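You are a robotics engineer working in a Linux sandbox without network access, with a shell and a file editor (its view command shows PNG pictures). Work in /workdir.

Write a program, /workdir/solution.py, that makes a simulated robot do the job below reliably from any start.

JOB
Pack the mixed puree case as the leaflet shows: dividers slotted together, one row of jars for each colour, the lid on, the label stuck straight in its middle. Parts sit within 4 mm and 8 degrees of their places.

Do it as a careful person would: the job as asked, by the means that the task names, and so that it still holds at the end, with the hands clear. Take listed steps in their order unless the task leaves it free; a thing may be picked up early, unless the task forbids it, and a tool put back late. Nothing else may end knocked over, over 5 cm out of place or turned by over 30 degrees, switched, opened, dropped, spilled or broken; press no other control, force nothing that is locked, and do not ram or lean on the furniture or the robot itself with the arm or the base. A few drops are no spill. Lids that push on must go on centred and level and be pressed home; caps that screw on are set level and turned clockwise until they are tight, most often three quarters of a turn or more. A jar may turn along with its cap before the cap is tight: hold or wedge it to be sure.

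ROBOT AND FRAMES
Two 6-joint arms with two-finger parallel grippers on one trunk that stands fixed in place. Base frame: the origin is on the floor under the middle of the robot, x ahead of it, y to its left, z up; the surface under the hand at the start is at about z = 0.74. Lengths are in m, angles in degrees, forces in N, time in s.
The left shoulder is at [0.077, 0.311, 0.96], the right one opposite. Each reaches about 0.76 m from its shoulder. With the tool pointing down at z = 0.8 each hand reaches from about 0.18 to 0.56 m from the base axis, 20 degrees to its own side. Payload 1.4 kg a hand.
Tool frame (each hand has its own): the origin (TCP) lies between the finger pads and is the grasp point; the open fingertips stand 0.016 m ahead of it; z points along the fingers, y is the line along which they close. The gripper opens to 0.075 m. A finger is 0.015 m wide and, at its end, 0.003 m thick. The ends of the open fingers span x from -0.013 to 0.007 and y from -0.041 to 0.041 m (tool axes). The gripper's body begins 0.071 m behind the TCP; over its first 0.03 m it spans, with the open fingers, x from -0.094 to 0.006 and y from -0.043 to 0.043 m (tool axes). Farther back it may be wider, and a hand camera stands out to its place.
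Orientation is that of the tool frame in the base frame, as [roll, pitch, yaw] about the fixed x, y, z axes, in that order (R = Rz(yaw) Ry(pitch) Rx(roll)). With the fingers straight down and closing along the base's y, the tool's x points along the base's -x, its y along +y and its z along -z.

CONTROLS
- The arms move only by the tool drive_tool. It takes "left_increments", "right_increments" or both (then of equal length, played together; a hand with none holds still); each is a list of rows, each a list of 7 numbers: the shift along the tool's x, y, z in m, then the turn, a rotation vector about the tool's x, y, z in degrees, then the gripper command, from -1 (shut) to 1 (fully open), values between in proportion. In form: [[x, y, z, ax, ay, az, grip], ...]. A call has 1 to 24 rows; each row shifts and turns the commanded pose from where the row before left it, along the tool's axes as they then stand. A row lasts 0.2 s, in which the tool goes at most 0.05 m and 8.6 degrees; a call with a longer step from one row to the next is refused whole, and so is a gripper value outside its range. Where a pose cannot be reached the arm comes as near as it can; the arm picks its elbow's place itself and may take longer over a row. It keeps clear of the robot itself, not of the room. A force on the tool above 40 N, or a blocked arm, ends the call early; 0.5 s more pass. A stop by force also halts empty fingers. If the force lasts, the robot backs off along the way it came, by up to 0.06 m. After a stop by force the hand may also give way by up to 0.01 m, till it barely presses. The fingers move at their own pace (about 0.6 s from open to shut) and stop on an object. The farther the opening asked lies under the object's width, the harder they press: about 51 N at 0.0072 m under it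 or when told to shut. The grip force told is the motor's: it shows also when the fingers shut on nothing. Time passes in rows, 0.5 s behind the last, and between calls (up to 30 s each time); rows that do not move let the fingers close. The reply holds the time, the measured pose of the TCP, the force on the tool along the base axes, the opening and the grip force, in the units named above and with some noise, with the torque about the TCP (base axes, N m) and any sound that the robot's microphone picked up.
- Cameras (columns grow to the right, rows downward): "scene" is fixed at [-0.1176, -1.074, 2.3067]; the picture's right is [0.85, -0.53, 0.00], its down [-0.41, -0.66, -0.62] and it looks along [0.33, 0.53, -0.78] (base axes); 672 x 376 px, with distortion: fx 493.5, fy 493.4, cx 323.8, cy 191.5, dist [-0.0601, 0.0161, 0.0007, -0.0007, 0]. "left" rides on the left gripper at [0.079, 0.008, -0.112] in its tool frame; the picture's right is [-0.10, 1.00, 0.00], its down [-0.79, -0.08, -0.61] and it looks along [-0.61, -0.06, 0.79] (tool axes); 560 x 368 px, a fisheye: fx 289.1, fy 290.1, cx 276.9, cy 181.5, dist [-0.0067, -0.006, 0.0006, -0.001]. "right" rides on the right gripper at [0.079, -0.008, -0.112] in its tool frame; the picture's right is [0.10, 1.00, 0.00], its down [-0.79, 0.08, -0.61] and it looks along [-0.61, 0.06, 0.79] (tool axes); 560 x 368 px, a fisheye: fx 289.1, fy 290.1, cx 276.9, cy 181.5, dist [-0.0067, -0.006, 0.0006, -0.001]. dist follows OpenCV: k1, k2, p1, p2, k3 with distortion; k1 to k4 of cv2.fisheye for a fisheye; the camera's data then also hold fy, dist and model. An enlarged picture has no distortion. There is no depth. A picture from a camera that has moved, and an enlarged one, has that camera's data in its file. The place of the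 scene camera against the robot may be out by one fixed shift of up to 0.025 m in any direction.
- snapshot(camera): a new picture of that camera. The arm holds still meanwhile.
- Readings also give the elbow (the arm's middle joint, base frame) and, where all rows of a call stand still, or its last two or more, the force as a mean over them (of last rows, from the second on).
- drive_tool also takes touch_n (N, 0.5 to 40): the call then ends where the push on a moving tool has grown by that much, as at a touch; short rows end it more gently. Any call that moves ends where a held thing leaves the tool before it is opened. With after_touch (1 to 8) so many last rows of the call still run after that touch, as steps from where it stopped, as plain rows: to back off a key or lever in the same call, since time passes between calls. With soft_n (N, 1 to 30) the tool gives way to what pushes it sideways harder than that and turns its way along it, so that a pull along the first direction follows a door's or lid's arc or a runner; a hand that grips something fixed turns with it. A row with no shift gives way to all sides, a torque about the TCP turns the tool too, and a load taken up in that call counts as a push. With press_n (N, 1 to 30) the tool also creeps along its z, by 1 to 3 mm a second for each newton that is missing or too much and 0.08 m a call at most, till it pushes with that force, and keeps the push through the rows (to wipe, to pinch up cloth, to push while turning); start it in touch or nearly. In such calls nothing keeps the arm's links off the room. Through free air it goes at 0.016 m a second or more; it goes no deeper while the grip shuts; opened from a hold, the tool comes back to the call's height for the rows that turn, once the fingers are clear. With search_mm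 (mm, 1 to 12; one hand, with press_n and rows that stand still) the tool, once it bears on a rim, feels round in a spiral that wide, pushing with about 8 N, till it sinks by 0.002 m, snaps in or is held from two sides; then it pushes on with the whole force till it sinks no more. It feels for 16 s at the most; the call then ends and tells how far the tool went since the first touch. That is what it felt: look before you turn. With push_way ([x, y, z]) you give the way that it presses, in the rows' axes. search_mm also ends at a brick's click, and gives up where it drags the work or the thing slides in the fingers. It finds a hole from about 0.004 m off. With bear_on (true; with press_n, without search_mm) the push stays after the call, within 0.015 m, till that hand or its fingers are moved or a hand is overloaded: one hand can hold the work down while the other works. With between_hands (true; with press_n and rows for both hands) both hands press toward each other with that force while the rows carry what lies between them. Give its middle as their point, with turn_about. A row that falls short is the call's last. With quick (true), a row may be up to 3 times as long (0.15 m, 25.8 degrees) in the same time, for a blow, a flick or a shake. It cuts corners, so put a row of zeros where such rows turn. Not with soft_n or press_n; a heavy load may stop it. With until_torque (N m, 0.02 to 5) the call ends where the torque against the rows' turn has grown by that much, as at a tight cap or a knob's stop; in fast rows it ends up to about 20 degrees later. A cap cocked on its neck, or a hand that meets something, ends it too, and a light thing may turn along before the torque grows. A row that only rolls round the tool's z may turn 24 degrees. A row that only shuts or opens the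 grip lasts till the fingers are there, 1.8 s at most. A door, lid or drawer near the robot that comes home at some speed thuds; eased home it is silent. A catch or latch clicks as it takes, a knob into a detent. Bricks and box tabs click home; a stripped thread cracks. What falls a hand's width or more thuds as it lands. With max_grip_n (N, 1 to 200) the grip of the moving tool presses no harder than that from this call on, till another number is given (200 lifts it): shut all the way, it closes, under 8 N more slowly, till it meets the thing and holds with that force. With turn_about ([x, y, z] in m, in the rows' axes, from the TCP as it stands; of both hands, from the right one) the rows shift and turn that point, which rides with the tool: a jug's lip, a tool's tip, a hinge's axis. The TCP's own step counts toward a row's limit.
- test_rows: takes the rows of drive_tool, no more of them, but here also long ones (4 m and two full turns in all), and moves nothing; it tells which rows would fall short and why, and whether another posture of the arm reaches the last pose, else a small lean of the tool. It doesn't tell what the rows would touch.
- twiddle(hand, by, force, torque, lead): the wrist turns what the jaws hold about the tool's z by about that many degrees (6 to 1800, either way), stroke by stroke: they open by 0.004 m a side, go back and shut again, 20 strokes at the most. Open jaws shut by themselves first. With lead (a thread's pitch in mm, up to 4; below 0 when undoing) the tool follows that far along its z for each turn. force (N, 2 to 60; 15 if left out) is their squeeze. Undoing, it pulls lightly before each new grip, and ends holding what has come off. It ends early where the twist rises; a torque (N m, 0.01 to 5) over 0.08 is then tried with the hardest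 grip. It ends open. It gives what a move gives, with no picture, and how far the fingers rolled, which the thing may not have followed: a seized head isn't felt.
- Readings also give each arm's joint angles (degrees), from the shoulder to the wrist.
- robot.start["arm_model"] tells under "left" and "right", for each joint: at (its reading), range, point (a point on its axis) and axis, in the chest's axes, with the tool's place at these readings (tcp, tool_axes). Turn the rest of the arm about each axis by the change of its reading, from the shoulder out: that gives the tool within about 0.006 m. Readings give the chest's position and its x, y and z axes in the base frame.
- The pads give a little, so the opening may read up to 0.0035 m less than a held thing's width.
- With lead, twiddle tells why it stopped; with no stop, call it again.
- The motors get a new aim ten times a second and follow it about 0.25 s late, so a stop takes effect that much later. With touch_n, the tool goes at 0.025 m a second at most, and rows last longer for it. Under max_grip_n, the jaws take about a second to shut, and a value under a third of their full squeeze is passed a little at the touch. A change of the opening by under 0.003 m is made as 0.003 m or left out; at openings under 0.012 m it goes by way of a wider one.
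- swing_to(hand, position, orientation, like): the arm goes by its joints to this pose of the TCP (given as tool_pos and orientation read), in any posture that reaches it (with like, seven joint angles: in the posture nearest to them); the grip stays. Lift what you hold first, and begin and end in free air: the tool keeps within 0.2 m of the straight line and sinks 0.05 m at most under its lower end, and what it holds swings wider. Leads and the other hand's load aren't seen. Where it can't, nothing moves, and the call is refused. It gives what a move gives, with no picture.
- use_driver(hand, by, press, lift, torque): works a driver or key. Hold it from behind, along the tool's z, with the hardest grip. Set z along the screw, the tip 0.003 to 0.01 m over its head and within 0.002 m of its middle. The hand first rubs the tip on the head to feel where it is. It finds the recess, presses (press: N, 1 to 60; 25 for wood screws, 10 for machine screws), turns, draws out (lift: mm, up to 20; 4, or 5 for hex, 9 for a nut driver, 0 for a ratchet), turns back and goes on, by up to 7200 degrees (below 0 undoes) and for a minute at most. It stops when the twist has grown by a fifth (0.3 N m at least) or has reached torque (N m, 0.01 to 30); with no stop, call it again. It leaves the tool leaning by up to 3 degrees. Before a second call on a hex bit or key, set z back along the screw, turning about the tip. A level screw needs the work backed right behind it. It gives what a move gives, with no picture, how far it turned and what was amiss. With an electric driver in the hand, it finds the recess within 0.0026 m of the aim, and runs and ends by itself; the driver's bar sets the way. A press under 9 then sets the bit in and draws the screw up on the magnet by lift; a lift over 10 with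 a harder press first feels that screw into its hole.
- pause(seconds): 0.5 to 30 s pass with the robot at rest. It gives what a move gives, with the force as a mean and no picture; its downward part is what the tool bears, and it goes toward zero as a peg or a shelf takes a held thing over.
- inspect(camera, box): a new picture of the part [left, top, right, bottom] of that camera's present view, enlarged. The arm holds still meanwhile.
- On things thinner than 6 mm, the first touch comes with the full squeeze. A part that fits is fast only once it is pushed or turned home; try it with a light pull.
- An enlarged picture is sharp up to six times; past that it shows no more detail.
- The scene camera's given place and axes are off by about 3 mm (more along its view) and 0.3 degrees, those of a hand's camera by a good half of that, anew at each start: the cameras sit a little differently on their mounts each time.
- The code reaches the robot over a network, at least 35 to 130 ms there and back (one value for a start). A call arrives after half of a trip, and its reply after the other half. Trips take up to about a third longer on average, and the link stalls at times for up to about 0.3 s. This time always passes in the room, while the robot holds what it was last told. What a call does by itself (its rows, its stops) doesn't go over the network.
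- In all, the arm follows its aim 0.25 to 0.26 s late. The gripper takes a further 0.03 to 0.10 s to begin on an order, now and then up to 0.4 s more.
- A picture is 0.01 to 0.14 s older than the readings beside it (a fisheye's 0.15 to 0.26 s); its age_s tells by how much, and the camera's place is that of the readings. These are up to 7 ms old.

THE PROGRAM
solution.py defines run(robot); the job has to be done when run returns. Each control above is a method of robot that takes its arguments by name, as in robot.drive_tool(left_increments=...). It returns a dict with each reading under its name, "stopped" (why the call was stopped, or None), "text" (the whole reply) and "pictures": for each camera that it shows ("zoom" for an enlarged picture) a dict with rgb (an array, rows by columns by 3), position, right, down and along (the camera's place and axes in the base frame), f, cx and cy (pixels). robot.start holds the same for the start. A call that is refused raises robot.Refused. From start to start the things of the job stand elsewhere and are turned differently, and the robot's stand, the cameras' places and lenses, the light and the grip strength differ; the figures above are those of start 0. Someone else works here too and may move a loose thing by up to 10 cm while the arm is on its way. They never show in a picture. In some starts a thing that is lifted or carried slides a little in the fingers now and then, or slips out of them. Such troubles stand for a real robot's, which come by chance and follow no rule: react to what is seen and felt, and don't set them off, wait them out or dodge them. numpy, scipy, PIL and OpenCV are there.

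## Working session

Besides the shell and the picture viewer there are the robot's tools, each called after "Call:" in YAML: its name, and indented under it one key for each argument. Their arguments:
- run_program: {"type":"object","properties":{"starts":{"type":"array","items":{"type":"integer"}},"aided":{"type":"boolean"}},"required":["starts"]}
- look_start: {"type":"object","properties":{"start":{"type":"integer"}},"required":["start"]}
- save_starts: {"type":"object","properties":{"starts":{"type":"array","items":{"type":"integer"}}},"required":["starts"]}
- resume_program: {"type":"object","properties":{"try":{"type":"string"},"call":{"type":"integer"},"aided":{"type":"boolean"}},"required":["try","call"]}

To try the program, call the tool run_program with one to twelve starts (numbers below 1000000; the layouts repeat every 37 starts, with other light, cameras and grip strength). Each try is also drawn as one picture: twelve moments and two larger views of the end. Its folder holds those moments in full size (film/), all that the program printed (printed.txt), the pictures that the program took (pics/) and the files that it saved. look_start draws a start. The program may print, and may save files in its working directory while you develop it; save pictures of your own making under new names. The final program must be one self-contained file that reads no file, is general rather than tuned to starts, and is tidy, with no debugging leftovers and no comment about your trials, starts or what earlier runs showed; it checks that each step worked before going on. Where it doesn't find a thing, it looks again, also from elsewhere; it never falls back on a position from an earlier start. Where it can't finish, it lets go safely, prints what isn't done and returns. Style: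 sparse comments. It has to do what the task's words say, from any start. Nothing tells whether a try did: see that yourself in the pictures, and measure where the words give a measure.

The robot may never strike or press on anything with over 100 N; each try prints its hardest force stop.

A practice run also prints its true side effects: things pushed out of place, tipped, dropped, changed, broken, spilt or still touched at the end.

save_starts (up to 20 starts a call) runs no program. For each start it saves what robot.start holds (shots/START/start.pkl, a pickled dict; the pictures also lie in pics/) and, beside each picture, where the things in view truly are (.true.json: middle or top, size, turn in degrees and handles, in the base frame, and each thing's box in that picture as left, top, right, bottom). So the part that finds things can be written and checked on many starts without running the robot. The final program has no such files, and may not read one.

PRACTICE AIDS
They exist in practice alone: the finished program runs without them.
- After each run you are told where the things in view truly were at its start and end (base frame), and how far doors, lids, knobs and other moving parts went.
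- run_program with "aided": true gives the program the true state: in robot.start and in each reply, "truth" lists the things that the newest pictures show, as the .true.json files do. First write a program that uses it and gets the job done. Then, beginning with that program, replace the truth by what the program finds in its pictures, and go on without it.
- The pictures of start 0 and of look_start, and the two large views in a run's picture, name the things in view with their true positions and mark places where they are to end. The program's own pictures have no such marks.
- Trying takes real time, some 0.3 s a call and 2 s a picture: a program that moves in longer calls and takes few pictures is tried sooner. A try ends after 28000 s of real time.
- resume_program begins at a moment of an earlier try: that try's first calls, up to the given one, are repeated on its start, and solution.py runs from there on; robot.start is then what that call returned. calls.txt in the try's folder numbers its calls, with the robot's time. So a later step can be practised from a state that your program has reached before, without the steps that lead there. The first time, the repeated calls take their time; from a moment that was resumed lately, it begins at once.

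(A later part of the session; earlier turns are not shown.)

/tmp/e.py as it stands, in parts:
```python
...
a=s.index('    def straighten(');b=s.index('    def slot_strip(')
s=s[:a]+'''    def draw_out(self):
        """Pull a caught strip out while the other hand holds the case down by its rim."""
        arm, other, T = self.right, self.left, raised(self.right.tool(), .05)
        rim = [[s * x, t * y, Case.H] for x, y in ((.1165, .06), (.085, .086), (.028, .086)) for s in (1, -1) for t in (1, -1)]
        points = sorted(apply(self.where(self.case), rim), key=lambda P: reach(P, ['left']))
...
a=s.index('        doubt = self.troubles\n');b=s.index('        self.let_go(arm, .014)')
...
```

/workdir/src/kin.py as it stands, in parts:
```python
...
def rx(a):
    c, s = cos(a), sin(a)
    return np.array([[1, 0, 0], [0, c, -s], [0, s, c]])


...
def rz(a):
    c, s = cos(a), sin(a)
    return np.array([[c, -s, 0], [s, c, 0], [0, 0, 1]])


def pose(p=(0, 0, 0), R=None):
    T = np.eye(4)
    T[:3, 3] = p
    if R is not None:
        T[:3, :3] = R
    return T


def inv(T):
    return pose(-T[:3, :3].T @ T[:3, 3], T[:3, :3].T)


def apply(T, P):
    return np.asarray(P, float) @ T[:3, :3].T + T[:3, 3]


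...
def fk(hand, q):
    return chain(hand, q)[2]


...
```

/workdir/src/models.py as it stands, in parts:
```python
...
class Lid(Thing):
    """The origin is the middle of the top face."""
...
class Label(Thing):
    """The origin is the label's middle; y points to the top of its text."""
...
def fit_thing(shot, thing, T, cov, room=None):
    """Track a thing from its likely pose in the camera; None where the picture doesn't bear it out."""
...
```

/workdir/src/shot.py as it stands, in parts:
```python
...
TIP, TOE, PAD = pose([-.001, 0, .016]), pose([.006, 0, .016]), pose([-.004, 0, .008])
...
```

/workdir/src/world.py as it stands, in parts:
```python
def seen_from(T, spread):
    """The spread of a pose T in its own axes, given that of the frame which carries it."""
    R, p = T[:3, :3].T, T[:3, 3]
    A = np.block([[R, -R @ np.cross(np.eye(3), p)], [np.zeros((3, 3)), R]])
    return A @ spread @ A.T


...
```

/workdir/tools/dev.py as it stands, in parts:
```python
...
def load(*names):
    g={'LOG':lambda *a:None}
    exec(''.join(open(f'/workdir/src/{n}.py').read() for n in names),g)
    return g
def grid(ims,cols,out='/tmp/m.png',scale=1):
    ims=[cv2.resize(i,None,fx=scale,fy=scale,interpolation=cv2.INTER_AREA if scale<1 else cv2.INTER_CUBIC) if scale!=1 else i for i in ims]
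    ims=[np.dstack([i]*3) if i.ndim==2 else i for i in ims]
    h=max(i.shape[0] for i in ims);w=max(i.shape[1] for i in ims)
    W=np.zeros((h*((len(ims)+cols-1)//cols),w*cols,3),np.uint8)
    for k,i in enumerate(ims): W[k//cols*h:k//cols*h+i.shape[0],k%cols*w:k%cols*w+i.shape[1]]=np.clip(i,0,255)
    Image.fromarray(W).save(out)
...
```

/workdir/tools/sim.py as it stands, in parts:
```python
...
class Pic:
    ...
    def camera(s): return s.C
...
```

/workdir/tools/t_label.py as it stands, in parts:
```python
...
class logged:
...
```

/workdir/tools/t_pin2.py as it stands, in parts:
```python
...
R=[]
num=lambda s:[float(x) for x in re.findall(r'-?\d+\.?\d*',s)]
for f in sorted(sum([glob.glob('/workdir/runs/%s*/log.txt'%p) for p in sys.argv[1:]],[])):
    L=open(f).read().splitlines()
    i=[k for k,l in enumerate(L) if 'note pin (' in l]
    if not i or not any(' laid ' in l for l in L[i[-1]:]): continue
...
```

Call:
run_program:
  starts: [30,34,36,98,89,88,117,123]
  aided: true

```text
start 30: the program ran to its end; ended at 492 s after 261 calls; force stops 0; side effects: none; picture: runs/072_start30/film.png
truly, at the start (base frame, m): puree case middle [0.379, -0.027, 0.777], turned -89.0 degrees; long divider strip middle [0.277, -0.284, 0.772], turned -89.0 degrees; long divider strip middle [0.307, -0.284, 0.772], turned -89.0 degrees; short divider strip middle [0.337, -0.283, 0.773], turned -89.0 degrees; short divider strip middle [0.367, -0.283, 0.773], turned -89.0 degrees; short divider strip middle [0.397, -0.283, 0.773], turned -89.0 degrees; puree jar middle [0.427, 0.417, 0.774], turned 31.0 degrees; puree jar middle [0.42, 0.194, 0.774], turned -62.0 degrees; puree jar middle [0.566, 0.152, 0.774], turned 119.0 degrees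; puree jar middle [0.25, 0.231, 0.774], turned 91.0 degrees; puree jar middle [0.348, 0.384, 0.774], turned -89.0 degrees; puree jar middle [0.556, 0.49, 0.774], turned -78.0 degrees; puree jar middle [0.324, 0.152, 0.774], turned 72.0 degrees; puree jar middle [0.549, 0.04, 0.774], turned 157.0 degrees; puree jar middle [0.363, 0.294, 0.774], turned -163.0 degrees; puree jar middle [0.263, 0.324, 0.774], turned -23.0 degrees
truly, at the end (base frame, m): puree case middle [0.479, -0.032, 0.777], turned -90.0 degrees; long divider strip middle [0.277, -0.284, 0.772], turned -89.0 degrees; long divider strip middle [0.307, -0.284, 0.772], turned -89.0 degrees; short divider strip middle [0.337, -0.283, 0.773], turned -89.0 degrees; short divider strip middle [0.367, -0.283, 0.773], turned -89.0 degrees; short divider strip middle [0.397, -0.283, 0.773], turned -89.0 degrees; puree jar middle [0.427, 0.417, 0.774], turned 31.0 degrees; puree jar middle [0.42, 0.194, 0.774], turned -62.0 degrees; puree jar middle [0.566, 0.152, 0.774], turned 119.0 degrees; puree jar middle [0.25, 0.231, 0.774], turned 91.0 degrees; puree jar middle [0.348, 0.384, 0.774], turned -89.0 degrees; puree jar middle [0.556, 0.49, 0.774], turned -78.0 degrees; puree jar middle [0.324, 0.152, 0.774], turned 72.0 degrees; puree jar middle [0.46, 0.299, 0.774], turned -175.0 degrees; puree jar middle [0.363, 0.294, 0.774], turned -163.0 degrees; puree jar middle [0.263, 0.324, 0.774], turned -23.0 degrees
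SystemError: label done

start 34: the program ran to its end; ended at 359 s after 186 calls; force stops 0; side effects: none; picture: runs/072_start34/film.png
truly, at the start (base frame, m): puree case middle [0.441, 0.003, 0.777], turned 177.0 degrees; long divider strip middle [0.277, -0.296, 0.772], turned -90.0 degrees; long divider strip middle [0.307, -0.296, 0.772], turned -90.0 degrees; short divider strip middle [0.337, -0.296, 0.773], turned -90.0 degrees; short divider strip middle [0.367, -0.296, 0.773], turned -90.0 degrees; short divider strip middle [0.397, -0.296, 0.773], turned -90.0 degrees; puree jar middle [0.605, 0.5, 0.774], turned 133.0 degrees; puree jar middle [0.507, 0.273, 0.774], turned 16.0 degrees; puree jar middle [0.389, 0.29, 0.774], turned 42.0 degrees; puree jar middle [0.645, 0.122, 0.774], turned 164.0 degrees; puree jar middle [0.404, 0.383, 0.774], turned 155.0 degrees; puree jar middle [0.473, 0.154, 0.774], turned -64.0 degrees; puree jar middle [0.475, 0.47, 0.774], turned 108.0 degrees; puree jar middle [0.311, 0.154, 0.774], turned -157.0 degrees; puree jar middle [0.591, 0.2, 0.774], turned -95.0 degrees; puree jar middle [0.38, 0.477, 0.774], turned 147.0 degrees
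truly, at the end (base frame, m): puree case middle [0.441, 0.001, 0.777], turned 177.0 degrees; long divider strip middle [0.277, -0.296, 0.772], turned -90.0 degrees; long divider strip middle [0.307, -0.296, 0.772], turned -90.0 degrees; short divider strip middle [0.337, -0.296, 0.773], turned -90.0 degrees; short divider strip middle [0.367, -0.296, 0.773], turned -90.0 degrees; short divider strip middle [0.397, -0.296, 0.773], turned -90.0 degrees; puree jar middle [0.605, 0.5, 0.774], turned 133.0 degrees; puree jar middle [0.507, 0.273, 0.774], turned 16.0 degrees; puree jar middle [0.389, 0.29, 0.774], turned 42.0 degrees; puree jar middle [0.645, 0.122, 0.774], turned 164.0 degrees; puree jar middle [0.404, 0.383, 0.774], turned 155.0 degrees; puree jar middle [0.473, 0.154, 0.774], turned -64.0 degrees; puree jar middle [0.475, 0.47, 0.774], turned 108.0 degrees; puree jar middle [0.311, 0.154, 0.774], turned -157.0 degrees; puree jar middle [0.591, 0.2, 0.774], turned -95.0 degrees; puree jar middle [0.38, 0.477, 0.774], turned 147.0 degrees
SystemError: label done

start 36: the program ran to its end; ended at 470 s after 256 calls; force stops 0; side effects: none; picture: runs/072_start36/film.png
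truly, at the start (base frame, m): puree case middle [0.578, -0.074, 0.777], turned -90.0 degrees; long divider strip middle [0.354, -0.326, 0.772], turned -84.0 degrees; long divider strip middle [0.384, -0.323, 0.772], turned -84.0 degrees; short divider strip middle [0.413, -0.319, 0.773], turned -84.0 degrees; short divider strip middle [0.443, -0.316, 0.773], turned -84.0 degrees; short divider strip middle [0.473, -0.312, 0.773], turned -84.0 degrees; puree jar middle [0.651, 0.408, 0.774], turned -66.0 degrees; puree jar middle [0.58, 0.309, 0.774], turned -178.0 degrees; puree jar middle [0.377, 0.129, 0.774], turned -65.0 degrees; puree jar middle [0.54, 0.098, 0.774], turned 167.0 degrees; puree jar middle [0.482, 0.184, 0.774], turned -91.0 degrees; puree jar middle [0.654, 0.096, 0.774], turned 19.0 degrees; puree jar middle [0.485, 0.306, 0.774], turned 146.0 degrees; puree jar middle [0.403, -0.108, 0.774], turned -109.0 degrees; puree jar middle [0.382, 0.464, 0.774], turned -148.0 degrees; puree jar middle [0.387, 0.216, 0.774], turned -51.0 degrees
truly, at the end (base frame, m): puree case middle [0.546, -0.048, 0.777], turned -99.0 degrees; long divider strip middle [0.354, -0.326, 0.772], turned -84.0 degrees; long divider strip middle [0.384, -0.323, 0.772], turned -84.0 degrees; short divider strip middle [0.412, -0.316, 0.773], turned -84.0 degrees; short divider strip middle [0.443, -0.315, 0.773], turned -84.0 degrees; short divider strip middle [0.473, -0.312, 0.773], turned -84.0 degrees; puree jar middle [0.651, 0.408, 0.774], turned -66.0 degrees; puree jar middle [0.58, 0.309, 0.774], turned -178.0 degrees; puree jar middle [0.377, 0.129, 0.774], turned -65.0 degrees; puree jar middle [0.385, 0.325, 0.774], turned -166.0 degrees; puree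 jar middle [0.482, 0.184, 0.774], turned -91.0 degrees; puree jar middle [0.513, 0.4, 0.774], turned 51.0 degrees; puree jar middle [0.485, 0.306, 0.774], turned 146.0 degrees; puree jar middle [0.403, -0.108, 0.774], turned -109.0 degrees; puree jar middle [0.382, 0.464, 0.774], turned -148.0 degrees; puree jar middle [0.387, 0.216, 0.774], turned -51.0 degrees
SystemError: label done

start 98: the program ran to its end; ended at 1048 s after 464 calls; force stops 0; side effects: none; picture: runs/072_start98/film.png
truly, at the start (base frame, m): puree case middle [0.34, -0.186, 0.777], turned -94.0 degrees; long divider strip middle [0.277, -0.454, 0.772], turned -95.0 degrees; long divider strip middle [0.307, -0.456, 0.772], turned -95.0 degrees; short divider strip middle [0.337, -0.459, 0.773], turned -95.0 degrees; short divider strip middle [0.367, -0.461, 0.773], turned -95.0 degrees; short divider strip middle [0.397, -0.464, 0.773], turned -95.0 degrees; puree jar middle [0.454, 0.363, 0.774], turned -80.0 degrees; puree jar middle [0.57, -0.035, 0.774], turned 25.0 degrees; puree jar middle [0.403, 0.251, 0.774], turned -156.0 degrees; puree jar middle [0.352, 0.009, 0.774], turned -121.0 degrees; puree jar middle [0.244, 0.244, 0.774], turned -107.0 degrees; puree jar middle [0.457, 0.163, 0.774], turned -17.0 degrees; puree jar middle [0.55, 0.07, 0.774], turned 166.0 degrees; puree jar middle [0.264, 0.079, 0.774], turned -28.0 degrees; puree jar middle [0.25, 0.37, 0.774], turned -113.0 degrees; puree jar middle [0.347, 0.103, 0.774], turned 96.0 degrees
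truly, at the end (base frame, m): puree case middle [0.362, -0.194, 0.777], turned -70.0 degrees; long divider strip middle [0.277, -0.454, 0.772], turned -95.0 degrees; long divider strip middle [0.307, -0.456, 0.772], turned -95.0 degrees; short divider strip middle [0.337, -0.459, 0.773], turned -95.0 degrees; short divider strip middle [0.367, -0.461, 0.773], turned -95.0 degrees; short divider strip middle [0.397, -0.464, 0.773], turned -95.0 degrees; puree jar middle [0.454, 0.363, 0.774], turned -80.0 degrees; puree jar middle [0.57, -0.035, 0.774], turned 25.0 degrees; puree jar middle [0.403, 0.251, 0.774], turned -156.0 degrees; puree jar middle [0.352, 0.009, 0.774], turned -121.0 degrees; puree jar middle [0.244, 0.244, 0.774], turned -107.0 degrees; puree jar middle [0.457, 0.163, 0.774], turned -17.0 degrees; puree jar middle [0.55, 0.07, 0.774], turned 166.0 degrees; puree jar middle [0.264, 0.079, 0.774], turned -28.0 degrees; puree jar middle [0.25, 0.37, 0.774], turned -113.0 degrees; puree jar middle [0.347, 0.103, 0.774], turned 96.0 degrees
Not done: long strip 1, long strip 2, short strip 1, short strip 2, short strip 3, purple jar 1, purple jar 2, purple jar 3, purple jar 4, green jar 1, green jar 2, green jar 3, green jar 4, orange jar 1, orange jar 2, orange jar 3, orange jar 4, lid, label. Gave up because the lid does not go home.

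start 89: the program ran to its end; ended at 963 s after 439 calls; force stops 0; side effects: none; picture: runs/072_start89/film.png
truly, at the start (base frame, m): puree case middle [0.547, -0.121, 0.777], turned -93.0 degrees; long divider strip middle [0.419, -0.417, 0.772], turned -99.0 degrees; long divider strip middle [0.449, -0.422, 0.772], turned -99.0 degrees; short divider strip middle [0.478, -0.427, 0.773], turned -99.0 degrees; short divider strip middle [0.508, -0.431, 0.773], turned -99.0 degrees; short divider strip middle [0.538, -0.436, 0.773], turned -99.0 degrees; puree jar middle [0.474, 0.239, 0.774], turned 95.0 degrees; puree jar middle [0.586, 0.118, 0.774], turned 11.0 degrees; puree jar middle [0.406, 0.394, 0.774], turned 118.0 degrees; puree jar middle [0.676, 0.085, 0.774], turned 173.0 degrees; puree jar middle [0.395, 0.269, 0.774], turned 90.0 degrees; puree jar middle [0.695, -0.021, 0.774], turned -105.0 degrees; puree jar middle [0.508, 0.42, 0.774], turned -14.0 degrees; puree jar middle [0.401, -0.196, 0.774], turned -155.0 degrees; puree jar middle [0.615, 0.29, 0.774], turned 53.0 degrees; puree jar middle [0.399, 0.116, 0.774], turned -54.0 degrees
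truly, at the end (base frame, m): puree case middle [0.523, -0.074, 0.777], turned -95.0 degrees; long divider strip middle [0.419, -0.417, 0.772], turned -99.0 degrees; long divider strip middle [0.449, -0.422, 0.772], turned -99.0 degrees; short divider strip middle [0.478, -0.427, 0.773], turned -99.0 degrees; short divider strip middle [0.508, -0.431, 0.773], turned -99.0 degrees; short divider strip middle [0.537, -0.442, 0.773], turned -99.0 degrees; puree jar middle [0.474, 0.239, 0.774], turned 95.0 degrees; puree jar middle [0.586, 0.118, 0.774], turned 11.0 degrees; puree jar middle [0.406, 0.394, 0.774], turned 118.0 degrees; puree jar middle [0.676, 0.085, 0.774], turned 173.0 degrees; puree jar middle [0.395, 0.269, 0.774], turned 90.0 degrees; puree jar middle [0.695, -0.021, 0.774], turned -105.0 degrees; puree jar middle [0.508, 0.42, 0.774], turned -14.0 degrees; puree jar middle [0.401, -0.196, 0.774], turned -155.0 degrees; puree jar middle [0.615, 0.29, 0.774], turned 53.0 degrees; puree jar middle [0.399, 0.116, 0.774], turned -54.0 degrees
Not done: long strip 1, long strip 2, short strip 1, short strip 2, short strip 3, purple jar 1, purple jar 2, purple jar 3, purple jar 4, green jar 1, green jar 2, green jar 3, green jar 4, orange jar 1, orange jar 2, orange jar 3, orange jar 4, lid, label. Gave up because the lid does not go home.

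start 88: the program ran to its end; ended at 393 s after 219 calls; force stops 0; side effects: none; picture: runs/072_start88/film.png
truly, at the start (base frame, m): puree case middle [0.401, -0.051, 0.777], turned -88.0 degrees; long divider strip middle [0.24, -0.299, 0.772], turned -100.0 degrees; long divider strip middle [0.269, -0.304, 0.772], turned -100.0 degrees; short divider strip middle [0.299, -0.309, 0.773], turned -100.0 degrees; short divider strip middle [0.328, -0.315, 0.773], turned -100.0 degrees; short divider strip middle [0.358, -0.32, 0.773], turned -100.0 degrees; puree jar middle [0.432, 0.235, 0.774], turned -135.0 degrees; puree jar middle [0.337, 0.395, 0.774], turned -156.0 degrees; puree jar middle [0.287, 0.53, 0.774], turned -69.0 degrees; puree jar middle [0.248, -0.021, 0.774], turned 36.0 degrees; puree jar middle [0.393, 0.507, 0.774], turned 81.0 degrees; puree jar middle [0.605, 0.104, 0.774], turned -173.0 degrees; puree jar middle [0.342, 0.314, 0.774], turned 10.0 degrees; puree jar middle [0.272, 0.166, 0.774], turned -146.0 degrees; puree jar middle [0.447, 0.347, 0.774], turned 121.0 degrees; puree jar middle [0.487, 0.492, 0.774], turned 0.0 degrees
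truly, at the end (base frame, m): puree case middle [0.43, -0.053, 0.777], turned -64.0 degrees; long divider strip middle [0.24, -0.299, 0.772], turned -100.0 degrees; long divider strip middle [0.269, -0.304, 0.772], turned -100.0 degrees; short divider strip middle [0.299, -0.309, 0.773], turned -100.0 degrees; short divider strip middle [0.328, -0.315, 0.773], turned -100.0 degrees; short divider strip middle [0.358, -0.32, 0.773], turned -100.0 degrees; puree jar middle [0.432, 0.235, 0.774], turned -135.0 degrees; puree jar middle [0.337, 0.395, 0.774], turned -156.0 degrees; puree jar middle [0.287, 0.53, 0.774], turned -69.0 degrees; puree jar middle [0.248, -0.021, 0.774], turned 36.0 degrees; puree jar middle [0.393, 0.507, 0.774], turned 81.0 degrees; puree jar middle [0.605, 0.104, 0.774], turned -173.0 degrees; puree jar middle [0.342, 0.314, 0.774], turned 10.0 degrees; puree jar middle [0.272, 0.166, 0.774], turned -146.0 degrees; puree jar middle [0.448, 0.347, 0.774], turned 121.0 degrees; puree jar middle [0.487, 0.492, 0.774], turned 0.0 degrees
SystemError: label done

start 117: the program ran to its end; ended at 387 s after 202 calls; force stops 0; side effects: none; picture: runs/072_start117/film.png
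truly, at the start (base frame, m): puree case middle [0.447, -0.078, 0.777], turned -84.0 degrees; long divider strip middle [0.324, -0.343, 0.772], turned -88.0 degrees; long divider strip middle [0.354, -0.342, 0.772], turned -88.0 degrees; short divider strip middle [0.384, -0.341, 0.773], turned -88.0 degrees; short divider strip middle [0.414, -0.34, 0.773], turned -88.0 degrees; short divider strip middle [0.444, -0.338, 0.773], turned -88.0 degrees; puree jar middle [0.414, 0.485, 0.774], turned -48.0 degrees; puree jar middle [0.506, 0.186, 0.774], turned -1.0 degrees; puree jar middle [0.374, 0.313, 0.774], turned 0.0 degrees; puree jar middle [0.61, -0.022, 0.774], turned 65.0 degrees; puree jar middle [0.294, 0.239, 0.774], turned -90.0 degrees; puree jar middle [0.414, 0.206, 0.774], turned 94.0 degrees; puree jar middle [0.625, 0.441, 0.774], turned -172.0 degrees; puree jar middle [0.292, -0.103, 0.774], turned -48.0 degrees; puree jar middle [0.549, 0.388, 0.774], turned -100.0 degrees; puree jar middle [0.312, 0.503, 0.774], turned -26.0 degrees
truly, at the end (base frame, m): puree case middle [0.438, -0.048, 0.777], turned -61.0 degrees; long divider strip middle [0.324, -0.343, 0.772], turned -88.0 degrees; long divider strip middle [0.354, -0.342, 0.772], turned -88.0 degrees; short divider strip middle [0.384, -0.341, 0.773], turned -88.0 degrees; short divider strip middle [0.414, -0.34, 0.773], turned -88.0 degrees; short divider strip middle [0.444, -0.338, 0.773], turned -88.0 degrees; puree jar middle [0.414, 0.485, 0.774], turned -48.0 degrees; puree jar middle [0.506, 0.186, 0.774], turned -1.0 degrees; puree jar middle [0.374, 0.313, 0.774], turned 0.0 degrees; puree jar middle [0.61, -0.022, 0.774], turned 65.0 degrees; puree jar middle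 [0.294, 0.239, 0.774], turned -90.0 degrees; puree jar middle [0.414, 0.206, 0.774], turned 94.0 degrees; puree jar middle [0.625, 0.441, 0.774], turned -172.0 degrees; puree jar middle [0.292, -0.103, 0.774], turned -48.0 degrees; puree jar middle [0.549, 0.388, 0.774], turned -100.0 degrees; puree jar middle [0.312, 0.503, 0.774], turned -26.0 degrees
SystemError: label done

start 123: the program ran to its end; ended at 350 s after 183 calls; force stops 0; side effects: none; picture: runs/072_start123/film.png
truly, at the start (base frame, m): puree case middle [0.456, -0.092, 0.777], turned -95.0 degrees; long divider strip middle [0.294, -0.389, 0.772], turned -91.0 degrees; long divider strip middle [0.324, -0.39, 0.772], turned -91.0 degrees; short divider strip middle [0.354, -0.39, 0.773], turned -91.0 degrees; short divider strip middle [0.384, -0.39, 0.773], turned -91.0 degrees; short divider strip middle [0.414, -0.391, 0.773], turned -91.0 degrees; puree jar middle [0.302, 0.212, 0.774], turned -59.0 degrees; puree jar middle [0.369, 0.111, 0.774], turned 0.0 degrees; puree jar middle [0.31, -0.202, 0.774], turned 112.0 degrees; puree jar middle [0.487, 0.088, 0.774], turned 74.0 degrees; puree jar middle [0.494, 0.27, 0.774], turned -101.0 degrees; puree jar middle [0.324, 0.303, 0.774], turned 178.0 degrees; puree jar middle [0.314, 0.402, 0.774], turned 62.0 degrees; puree jar middle [0.27, -0.057, 0.774], turned -152.0 degrees; puree jar middle [0.414, 0.441, 0.774], turned -102.0 degrees; puree jar middle [0.633, 0.065, 0.774], turned 88.0 degrees
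truly, at the end (base frame, m): puree case middle [0.453, -0.128, 0.777], turned -71.0 degrees; long divider strip middle [0.294, -0.389, 0.772], turned -91.0 degrees; long divider strip middle [0.324, -0.39, 0.772], turned -91.0 degrees; short divider strip middle [0.354, -0.39, 0.773], turned -91.0 degrees; short divider strip middle [0.384, -0.39, 0.773], turned -91.0 degrees; short divider strip middle [0.414, -0.391, 0.773], turned -91.0 degrees; puree jar middle [0.302, 0.212, 0.774], turned -59.0 degrees; puree jar middle [0.369, 0.111, 0.774], turned 0.0 degrees; puree jar middle [0.31, -0.202, 0.774], turned 112.0 degrees; puree jar middle [0.487, 0.088, 0.774], turned 74.0 degrees; puree jar middle [0.494, 0.27, 0.774], turned -101.0 degrees; puree jar middle [0.324, 0.303, 0.774], turned 178.0 degrees; puree jar middle [0.314, 0.402, 0.774], turned 62.0 degrees; puree jar middle [0.27, -0.057, 0.774], turned -152.0 degrees; puree jar middle [0.414, 0.441, 0.774], turned -102.0 degrees; puree jar middle [0.633, 0.065, 0.774], turned 88.0 degrees
SystemError: label done
```

```bash
cd /workdir/tools; cat > t_rel.py <<'EOF'
from t_label import *
import glob,os
np.set_printoptions(precision=1,suppress=True)
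ims=[]
for d in sorted(sum([glob.glob(f'/workdir/runs/{p}*') for p in sys.argv[1:]],[])):
    S=logged(d+'/log.pkl');ks=[k for k,e in enumerate(S.L) if e['tag']]
    if not ks: continue
    print(os.path.basename(d));far=np.array([0,.038,0]);prev=None
    for k in ks+[len(S)-1]:
        s=S[k];e=s.e;F=e.get('turn',F if k>ks[0] else None);L=e['things']['lid']
        lf=fit_thing(s,Lid(),inv(s.camera())@L,np.diag([.003,.003,.003,.015,.015,.015])**2) 
        if not lf: lid=Lid();lid.enough=10;lf=fit_thing(s,lid,inv(s.camera())@L,np.diag([.003,.003,.003,.015,.015,.015])**2)
        if not lf: print('  ',e['tag'],'no lid');continue
        lab=Label(.0127 if e['tag'] in('before','hover','pinned','flat','open') else -.038);lab.enough=10
        place=lf['T']@F;tilt=5.5 if e['tag'] in('before','hover') else 0
        f=fit_thing(s,lab,place@pose(far,rx(-np.radians(tilt)))@pose(-far),seen_from(pose(-far),np.diag([.004,.004,.0003,.1,.01,.03])**2))
        tr={t['name']:t for t in e['truth'] or []};tl=[t for n,t in tr.items() if 'label' in n and 'feeder' not in n];td=[t for n,t in tr.items() if 'lid' in n]
        true=(np.array(tl[0]['centre'])-td[0]['centre'])@(L@F)[:3,:3]*1e3 if tl and td else ''
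        out=''
        if f:
            M=inv(place)@f['T'];out='far %s tilt %.1f yaw %.1f n%d/%.2f'%((apply(M,far)-rz(np.arctan2(M[1,0],M[0,0]))@far)[:2]*1e3,np.degrees(np.arcsin(M[2,1])),np.degrees(np.arctan2(M[1,0],M[0,0])),f['count'],f['share'])
        W=inv(L@F)
        print('   %-7s lid%d'%(e['tag'],lf['count']),out,'true',true,'tip',apply(W@e['left'],TIP[:3,3])*1e3 if 'left' in e else '','pin',apply(W@e['tool'],TOE[:3,3])*1e3 if e['tag'] in('hover','pinned','flat','away') else '')
        if e['tag'] in('hover','pinned','flat','open','away'): ims.append(np.array(e['pic']['rgb'])[30:250,130:430])
grid(ims[:15],5)
EOF
python t_rel.py 072
```

```text
072_start117
   before  lid118 far [0.4 2.4] tilt -5.7 yaw -0.2 n30/0.81 true  tip [-27.6 -19.3  19.8] pin 
   hover   lid67 far [0.5 2.9] tilt -5.9 yaw -0.2 n22/1.00 true  tip [-26.7 -18.5  19.7] pin [ 0.1 25.5  4.7]
   pinned  lid69 far [0.5 1.3] tilt 0.5 yaw -0.1 n21/1.00 true  tip [-26.6 -18.3  19.8] pin [-0.7 25.3 -0.4]
   flat    lid69 far [0.5 1.3] tilt 0.1 yaw -0.0 n21/1.00 true  tip [-26.8 -21.5  11. ] pin [-0.7 25.5 -0.4]
   open    lid64 far [0.2 1.3] tilt 0.5 yaw -0.1 n21/1.00 true  tip [-26.7 -21.2  10.5] pin 
   away    lid75 far [1.3 0.8] tilt -5.8 yaw -0.4 n56/0.74 true  tip [-31.8 -50.2  18.4] pin [-0.8 25.5 -0.4]
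   lifted  lid82 far [1.3 1.2] tilt -1.3 yaw 0.4 n76/0.92 true  tip [-31.7 -50.4  18.3] pin 
           lid143 far [1.  1.9] tilt 2.5 yaw -0.4 n69/0.78 true  tip  pin 
072_start123
   before  lid124 far [-0.3  2.3] tilt -6.0 yaw 0.1 n35/0.95 true  tip [-30.2 -20.8  20.8] pin 
   hover   lid70 far [-1.7  3.1] tilt -6.6 yaw -0.0 n17/0.71 true  tip [-31.2 -20.5  19.6] pin [ 0.6 25.9  7.1]
   pinned  lid70 far [-1.5  1.8] tilt -1.6 yaw 0.1 n23/1.00 true  tip [-31.6 -20.1  19.3] pin [ 0.5 26.  -0.1]
   flat    lid67 far [-1.3  1.7] tilt -1.8 yaw 0.1 n23/1.00 true  tip [-31.2 -22.2  12.4] pin [ 0.5 26.2 -0.4]
   open    lid67 far [-1.4  1.8] tilt -0.2 yaw 0.0 n16/0.70 true  tip [-29.9 -21.4  14.5] pin 
   away    lid76 far [-1.3  0.7] tilt -4.2 yaw -0.0 n68/0.87 true  tip [-42.6 -49.   20.7] pin [ 0.4 26.4 -0.4]
   lifted  lid82 far [-1.9  0.5] tilt -0.8 yaw 0.1 n66/0.76 true  tip [-42.8 -49.3  20.8] pin 
           lid142 far [-1.1  1.8] tilt 2.4 yaw 0.2 n70/0.76 true  tip  pin 
072_start30
   before  lid118 far [-0.2  2.6] tilt -5.8 yaw 0.4 n32/0.86 true  tip [-28.8 -23.6  20.9] pin 
   hover   lid76 far [0.5 2. ] tilt -5.9 yaw 0.3 n19/0.73 true  tip [-28.8 -24.7  20.1] pin [ 0.3 26.7  4.7]
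   pinned  lid74 far [0.8 0.1] tilt -1.7 yaw 0.4 n23/0.88 true  tip [-28.6 -25.   20. ] pin [-0.3 25.8 -0.9]
   flat    lid72 far [0.6 0.2] tilt -1.2 yaw 0.2 n21/0.81 true  tip [-28.9 -25.7  10.9] pin [-0.6 27.2 -0.6]
   open    lid70 far [0.6 0.2] tilt 0.0 yaw 0.2 n19/0.73 true  tip [-27.2 -22.9  14.3] pin 
   away    lid78 far [ 0.7 -1.3] tilt -4.3 yaw 0.4 n69/0.84 true  tip [-37.9 -52.9  20.5] pin [-0.7 27.4 -0.8]
   lifted  lid82 far [ 0.3 -0.1] tilt -1.0 yaw 0.5 n64/0.79 true  tip [-37.9 -53.   20.7] pin 
           lid141 far [0.4 0.1] tilt 2.0 yaw 0.4 n77/0.84 true  tip  pin 
072_start34
   before  lid126 far [-0.8  2.5] tilt -6.0 yaw 0.6 n31/0.84 true  tip [-25.3 -20.7  20.4] pin 
   hover   lid127 far [-1.1  2.8] tilt -6.8 yaw 0.6 n30/0.81 true  tip [-25.3 -19.9  20.4] pin [ 0.1 26.   7.1]
   pinned  lid115 far [-0.5  1.1] tilt -0.2 yaw 0.8 n32/0.89 true  tip [-25.5 -19.8  20.5] pin [-0.9 24.7  0.2]
   flat    lid126 far [-0.8  1. ] tilt -0.2 yaw 0.6 n33/0.92 true  tip [-25.8 -23.5  10.3] pin [-0.9 24.8  0. ]
   open    lid120 far [-1.2  0.1] tilt 0.4 yaw 0.2 n19/0.53 true  tip [-26.3 -24.1   7.9] pin 
   away    lid121 far [-0.1  1. ] tilt -1.4 yaw 0.9 n70/0.99 true  tip [-23.6 -52.6  13.9] pin [-1.7 23.9 -0.8]
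   lifted  lid121 far [-0.3  1. ] tilt -0.5 yaw 0.9 n76/0.97 true  tip [-23.7 -52.8  14.4] pin 
           lid144 far [-0.4  1.3] tilt -1.0 yaw 0.9 n92/1.00 true  tip  pin 
072_start36
   before  lid118 far [0.3 2.7] tilt -5.9 yaw 0.2 n32/0.86 true  tip [ 25.6 -21.5  20.8] pin 
   hover   lid103 far [-2.4  1.8] tilt -7.8 yaw 0.3 n28/0.90 true  tip [ 25.  -21.8  22.1] pin [-0.2 25.8  5.1]
   pinned  lid98 far [-2.4 -0.4] tilt -0.4 yaw 0.3 n29/0.97 true  tip [ 24.9 -21.7  22.1] pin [-1.4 23.  -1.8]
   flat    lid97 far [-2.3 -0.5] tilt -1.5 yaw 0.6 n29/0.97 true  tip [ 25.  -22.8  16.8] pin [-2.9 23.9 -2.5]
   open    lid93 far [ 0.4 -0.5] tilt -0.0 yaw 0.6 n22/0.73 true  tip [ 25.  -22.8  15. ] pin 
   away    lid127 far [-0.7 -0.5] tilt -5.8 yaw 0.6 n62/0.77 true  tip [ 30.5 -53.2  21.6] pin [-3.2 24.1 -2.7]
   lifted  lid126 far [-0.5 -0.3] tilt -0.7 yaw 0.7 n82/0.94 true  tip [ 30.3 -53.6  21.7] pin 
           lid148 far [-0.7  0.4] tilt 1.3 yaw 0.5 n82/0.89 true  tip  pin 
072_start88
   before  lid126 far [-0.6  2.2] tilt -5.9 yaw 1.0 n32/0.86 true  tip [ 26.7 -21.1  19.4] pin 
   hover   lid84 far [-1.1  2.5] tilt -6.9 yaw 0.5 n21/1.00 true  tip [ 27.4 -20.4  20.9] pin [ 0.  26.5  6.1]
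   pinned  lid81 far [-0.5  0.5] tilt 1.0 yaw 0.8 n20/1.00 true  tip [ 27.4 -20.   20.8] pin [-0.3 27.2  0.3]
   flat    lid85 far [-0.4  0.5] tilt 1.0 yaw 0.7 n19/1.00 true  tip [ 27.6 -24.    8.5] pin [-0.3 27.1 -0.3]
   open    lid81 far [-0.6  0.4] tilt 0.2 yaw 0.8 n21/1.00 true  tip [ 27.4 -23.6   9. ] pin 
   away    lid92 far [ 0.3 -0.9] tilt -0.0 yaw 1.4 n63/0.84 true  tip [ 21.4 -52.9  18.9] pin [-0.5 27.7 -0.3]
   lifted  lid94 far [1.4 0. ] tilt -1.4 yaw 2.2 n74/0.90 true  tip [ 21.2 -53.   18.8] pin 
           lid145 far [0.5 0.6] tilt 1.7 yaw 1.5 n70/0.78 true  tip  pin 
```

View /tmp/m.png

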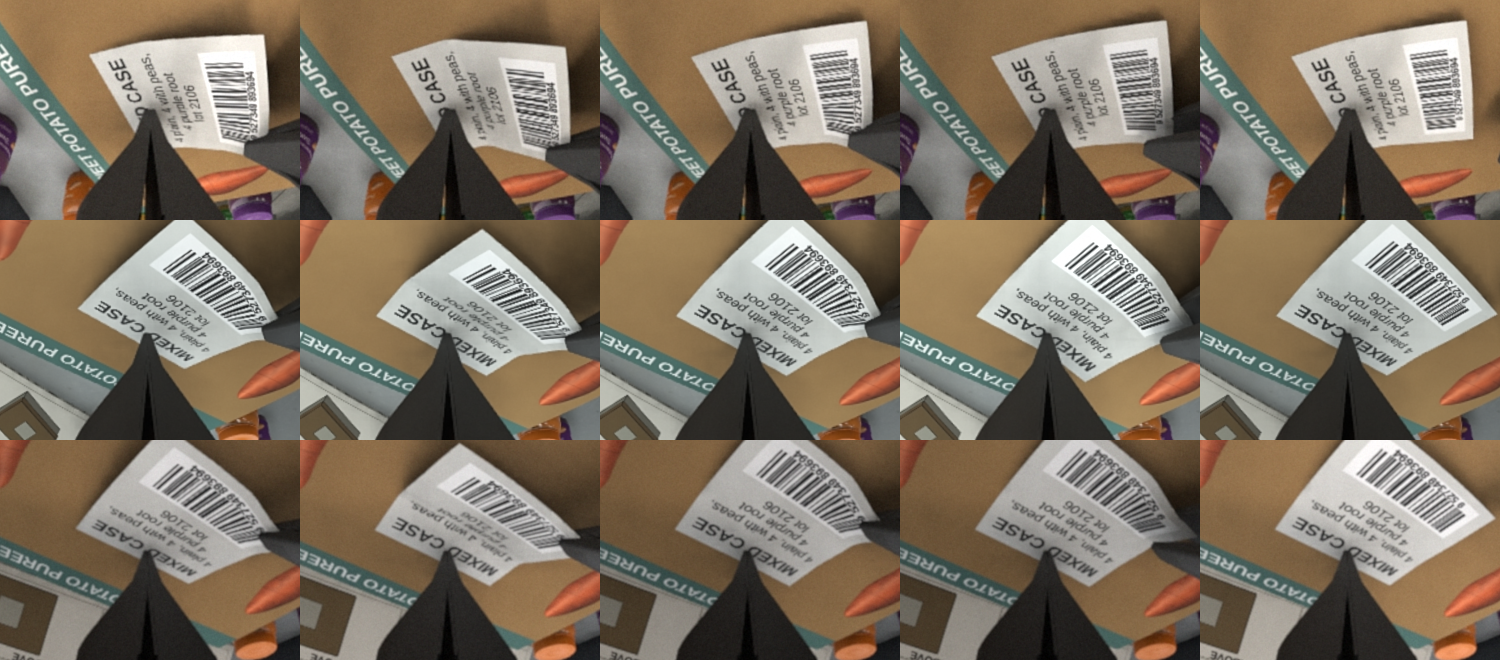

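```bash
cd /workdir/tools; cat > t_pin3.py <<'EOF'
from dev import *
import re,glob,sys
g=load('kin','view','track','shot','arm');globals().update(g)
R=[]
num=lambda s:[float(x) for x in re.findall(r'-?\d+\.?\d*',s)]
for f in sorted(sum([glob.glob('/workdir/runs/%s*/log.txt'%p) for p in sys.argv[1:]],[])):
    L=open(f).read().splitlines()
    i=[k for k,l in enumerate(L) if 'note pin (' in l]
    if not i or not any(' laid ' in l for l in L[i[-1]:]): continue
    i=i[-1]
    before=num([l for l in L[:i] if ' sight ' in l][-1].split('(')[-1]);after=num([l for l in L[i:] if ' laid ' in l][0].split('laid')[1])
    P=pickle.load(open(f.replace('log.txt','log.pkl'),'rb'))
    k=int(L[i][1:].split('/')[0]);W=P['log'][k-1]['held']['left'][1];yaw=np.arctan2(W[1,0],W[0,0])
    M=[m for m in P['moves'] if m['hand']=='left'];a=[m for m in M if m['k']<k][-1];b=[m for m in M if m['k']>=k][0]
    tip=lambda q:apply(fk('left',q),TIP[:3,3])
    d=rz(-yaw)@(tip(b['q0'])-tip(a['q']))*1e3
    s=[(after[0]-before[0]-.038*np.radians(after[5]))*1e3,(after[1]+.038-before[1])*1e3]
    R.append([*s,*d,before[3],*np.degrees(b['q0']-a['q']),int(f.split('start')[1].split('/')[0])])
R=np.array(R);np.set_printoptions(precision=1)
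print('sx sy dx dy dz tilt dq');print(R[np.argsort(R[:,1])])
np.set_printoptions(precision=2);print(np.corrcoef(R[:,:6].T)[:2])
for j in(0,1):
    A=np.c_[R[:,2:6],np.ones(len(R))];c=np.linalg.lstsq(A,R[:,j],rcond=None)[0];print(c,R[:,j].std(),(R[:,j]-A@c).std())
EOF
python t_pin3.py 063 064 066 068 070
```

```text
sx sy dx dy dz tilt dq
[[  2.   -5.1   1.6  -0.8   2.2  -7.3  -0.   -0.2  -0.2   0.2  -0.4  -0.   98. ]
 [ -3.5  -4.3  -2.7   0.1   2.9  -6.4   0.2  -0.1  -0.3  -0.1  -0.1  -0.  112. ]
 [  0.8  -3.8   1.1  -0.9  -0.1  -6.2  -0.1   0.2  -0.3   0.2   0.1   0.1  86. ]
 [  2.1  -3.7   1.6   0.7   2.5  -6.2  -0.   -0.2  -0.2  -0.3   0.1   0.3  63. ]
 [ -0.2  -3.5   0.   -0.9  -1.5  -6.   -0.1   0.2  -0.3   0.6   0.1   0.7  58. ]
 [ -1.   -3.5  -0.4  -1.9  -3.6  -6.6  -0.2   0.3   0.2  -0.1   0.2   0.1  21. ]
 [ -2.3  -3.4  -2.   -0.5   0.1  -6.2   0.1   0.2  -0.5   0.2   0.2  -0.   25. ]
 [  1.3  -3.3   1.3   1.5   3.3  -6.3   0.1  -0.2  -0.1  -0.5   0.1  -0.2  95. ]
 [  0.2  -3.3  -0.4   2.    3.6  -7.5  -0.   -0.2  -0.3   0.1   0.4  -0.   59. ]
 [ -0.4  -3.3  -0.2  -0.2   0.7  -6.6  -0.   -0.2   0.3  -0.2   0.    0.  121. ]
 [  0.6  -3.2   0.4  -0.8  -1.3  -6.5  -0.1   0.1   0.1   0.    0.3   0.   57. ]
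 [ -1.   -3.1  -0.1  -0.6  -2.1  -6.1  -0.1   0.3   0.1  -0.3   0.   -0.1  61. ]
 [ -0.1  -3.   -0.1  -0.7   0.9  -6.    0.1  -0.1   0.    0.1  -0.1  -0.1 119. ]
 [  0.9  -3.    0.   -0.5  -0.8  -6.3  -0.1   0.2   0.2  -0.4   0.2   0.1  23. ]
 [ -0.6  -3.   -1.1  -0.9   0.   -6.4   0.1   0.1  -0.2   0.    0.   -0.1  34. ]
 [ -0.4  -2.9  -0.6   1.    1.2  -6.5  -0.1  -0.2  -0.   -0.    0.3   0.1  92. ]
 [ -0.1  -2.8  -0.1  -1.1  -1.1  -6.5   0.1   0.    0.3  -0.3  -0.1   0.   93. ]
 [  0.5  -2.8  -0.5  -1.   -1.8  -6.3   0.1   0.2   0.1  -0.4  -0.1   0.  114. ]
 [ -1.   -2.8  -0.3  -0.6  -1.4  -6.3  -0.1   0.2   0.   -0.    0.1   0.1  24. ]
 [ -0.   -2.8  -0.7  -0.9  -0.1  -6.5   0.1   0.1  -0.2   0.2  -0.   -0.2  99. ]
 [  0.7  -2.6   0.2  -1.   -1.8  -6.3   0.1   0.2   0.1  -0.2  -0.1  -0.1  62. ]
 [ -0.2  -2.6  -0.5   0.9   0.4  -6.4   0.1  -0.   -0.1   0.1  -0.    0.2  26. ]
 [  1.8  -2.5   1.   -0.2  -0.9  -6.8  -0.1   0.2  -0.2  -0.    0.    0.2 115. ]
 [ -0.2  -2.4  -0.5  -0.9  -1.9  -6.1  -0.1   0.1   0.4  -0.5   0.1   0.   87. ]
 [  1.   -2.4   0.6   1.6   1.8  -6.2   0.2  -0.2  -0.   -0.3  -0.2  -0.1 100. ]
 [  1.8  -2.3   1.5   1.    2.7  -6.6  -0.1  -0.1  -0.1  -0.4   0.1  -0.1  94. ]
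 [  1.   -2.3   0.7   0.7  -0.2  -6.2  -0.1   0.1  -0.3   0.2   0.2   0.   97. ]
 [ -0.7  -2.2  -0.9  -0.   -1.3  -6.1   0.1   0.2   0.1  -0.2  -0.1  -0.1  30. ]
 [  2.1  -2.2   0.9  -1.7  -2.9  -6.5  -0.1   0.1   0.2  -0.1  -0.1   0.1  22. ]
 [ -0.3  -2.1  -0.7  -0.2   1.   -6.9   0.   -0.2   0.2   0.1   0.    0.1  90. ]
 [  0.4  -2.1   0.5  -0.6  -2.6  -7.   -0.1   0.2   0.1  -0.4  -0.    0.2  91. ]
 [ -0.2  -2.   -0.7   1.3   1.2  -6.7   0.1  -0.2  -0.3   0.6  -0.1  -0.  116. ]
 [ -1.   -2.   -1.2   0.5  -1.1  -6.6   0.    0.1  -0.2   0.3   0.3  -0.   20. ]
 [  1.3  -1.8   0.2   1.9   2.3  -6.5   0.1  -0.1  -0.2  -0.   -0.1  -0.   60. ]
 [  2.2  -1.7   1.7   1.7   2.5  -6.1   0.3  -0.3  -0.3  -0.2  -0.3  -0.2  88. ]
 [  0.6  -1.7   0.3  -0.5   0.7  -6.3  -0.1  -0.1   0.2  -0.1   0.4   0.1  96. ]
 [  2.5  -1.6   2.2   0.6  -0.5  -7.   -0.1   0.4  -0.5  -0.    0.    0.   89. ]
 [  0.6  -1.6   0.3   1.1   0.3  -6.8  -0.1  -0.    0.   -0.1   0.1   0.4  31. ]
 [ -0.8  -1.5  -0.9   0.7   0.   -5.9  -0.1   0.1  -0.3  -0.    0.   -0.  118. ]
 [ -1.9  -1.3  -1.6   0.4  -2.8  -6.1   0.2   0.2   0.    0.   -0.2   0.1 111. ]
 [ -1.8  -1.3  -1.5   0.1   0.1  -6.4   0.1  -0.1   0.2  -0.1   0.3  -0.  122. ]
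 [ -0.5  -1.2  -0.2   0.9   0.5  -7.3   0.1  -0.1   0.   -0.    0.    0.2 117. ]
 [  0.4  -0.9   0.6   1.2   0.2  -7.4   0.1   0.1  -0.3  -0.1   0.   -0.  123. ]
 [ -0.1  -0.9  -0.3   1.   -0.3  -6.4  -0.1   0.2  -0.2  -0.    0.1   0.1 120. ]]
[[ 1.    0.04  0.93  0.18  0.2  -0.2 ]
 [ 0.04  1.   -0.03  0.4  -0.17 -0.08]]
[ 1.14  0.04  0.   -0.    0.17] 1.2490449632810154 0.44393238964639203
[-0.03  0.87 -0.43 -0.13 -3.47] 0.8932367551922874 0.6085966185514124
```

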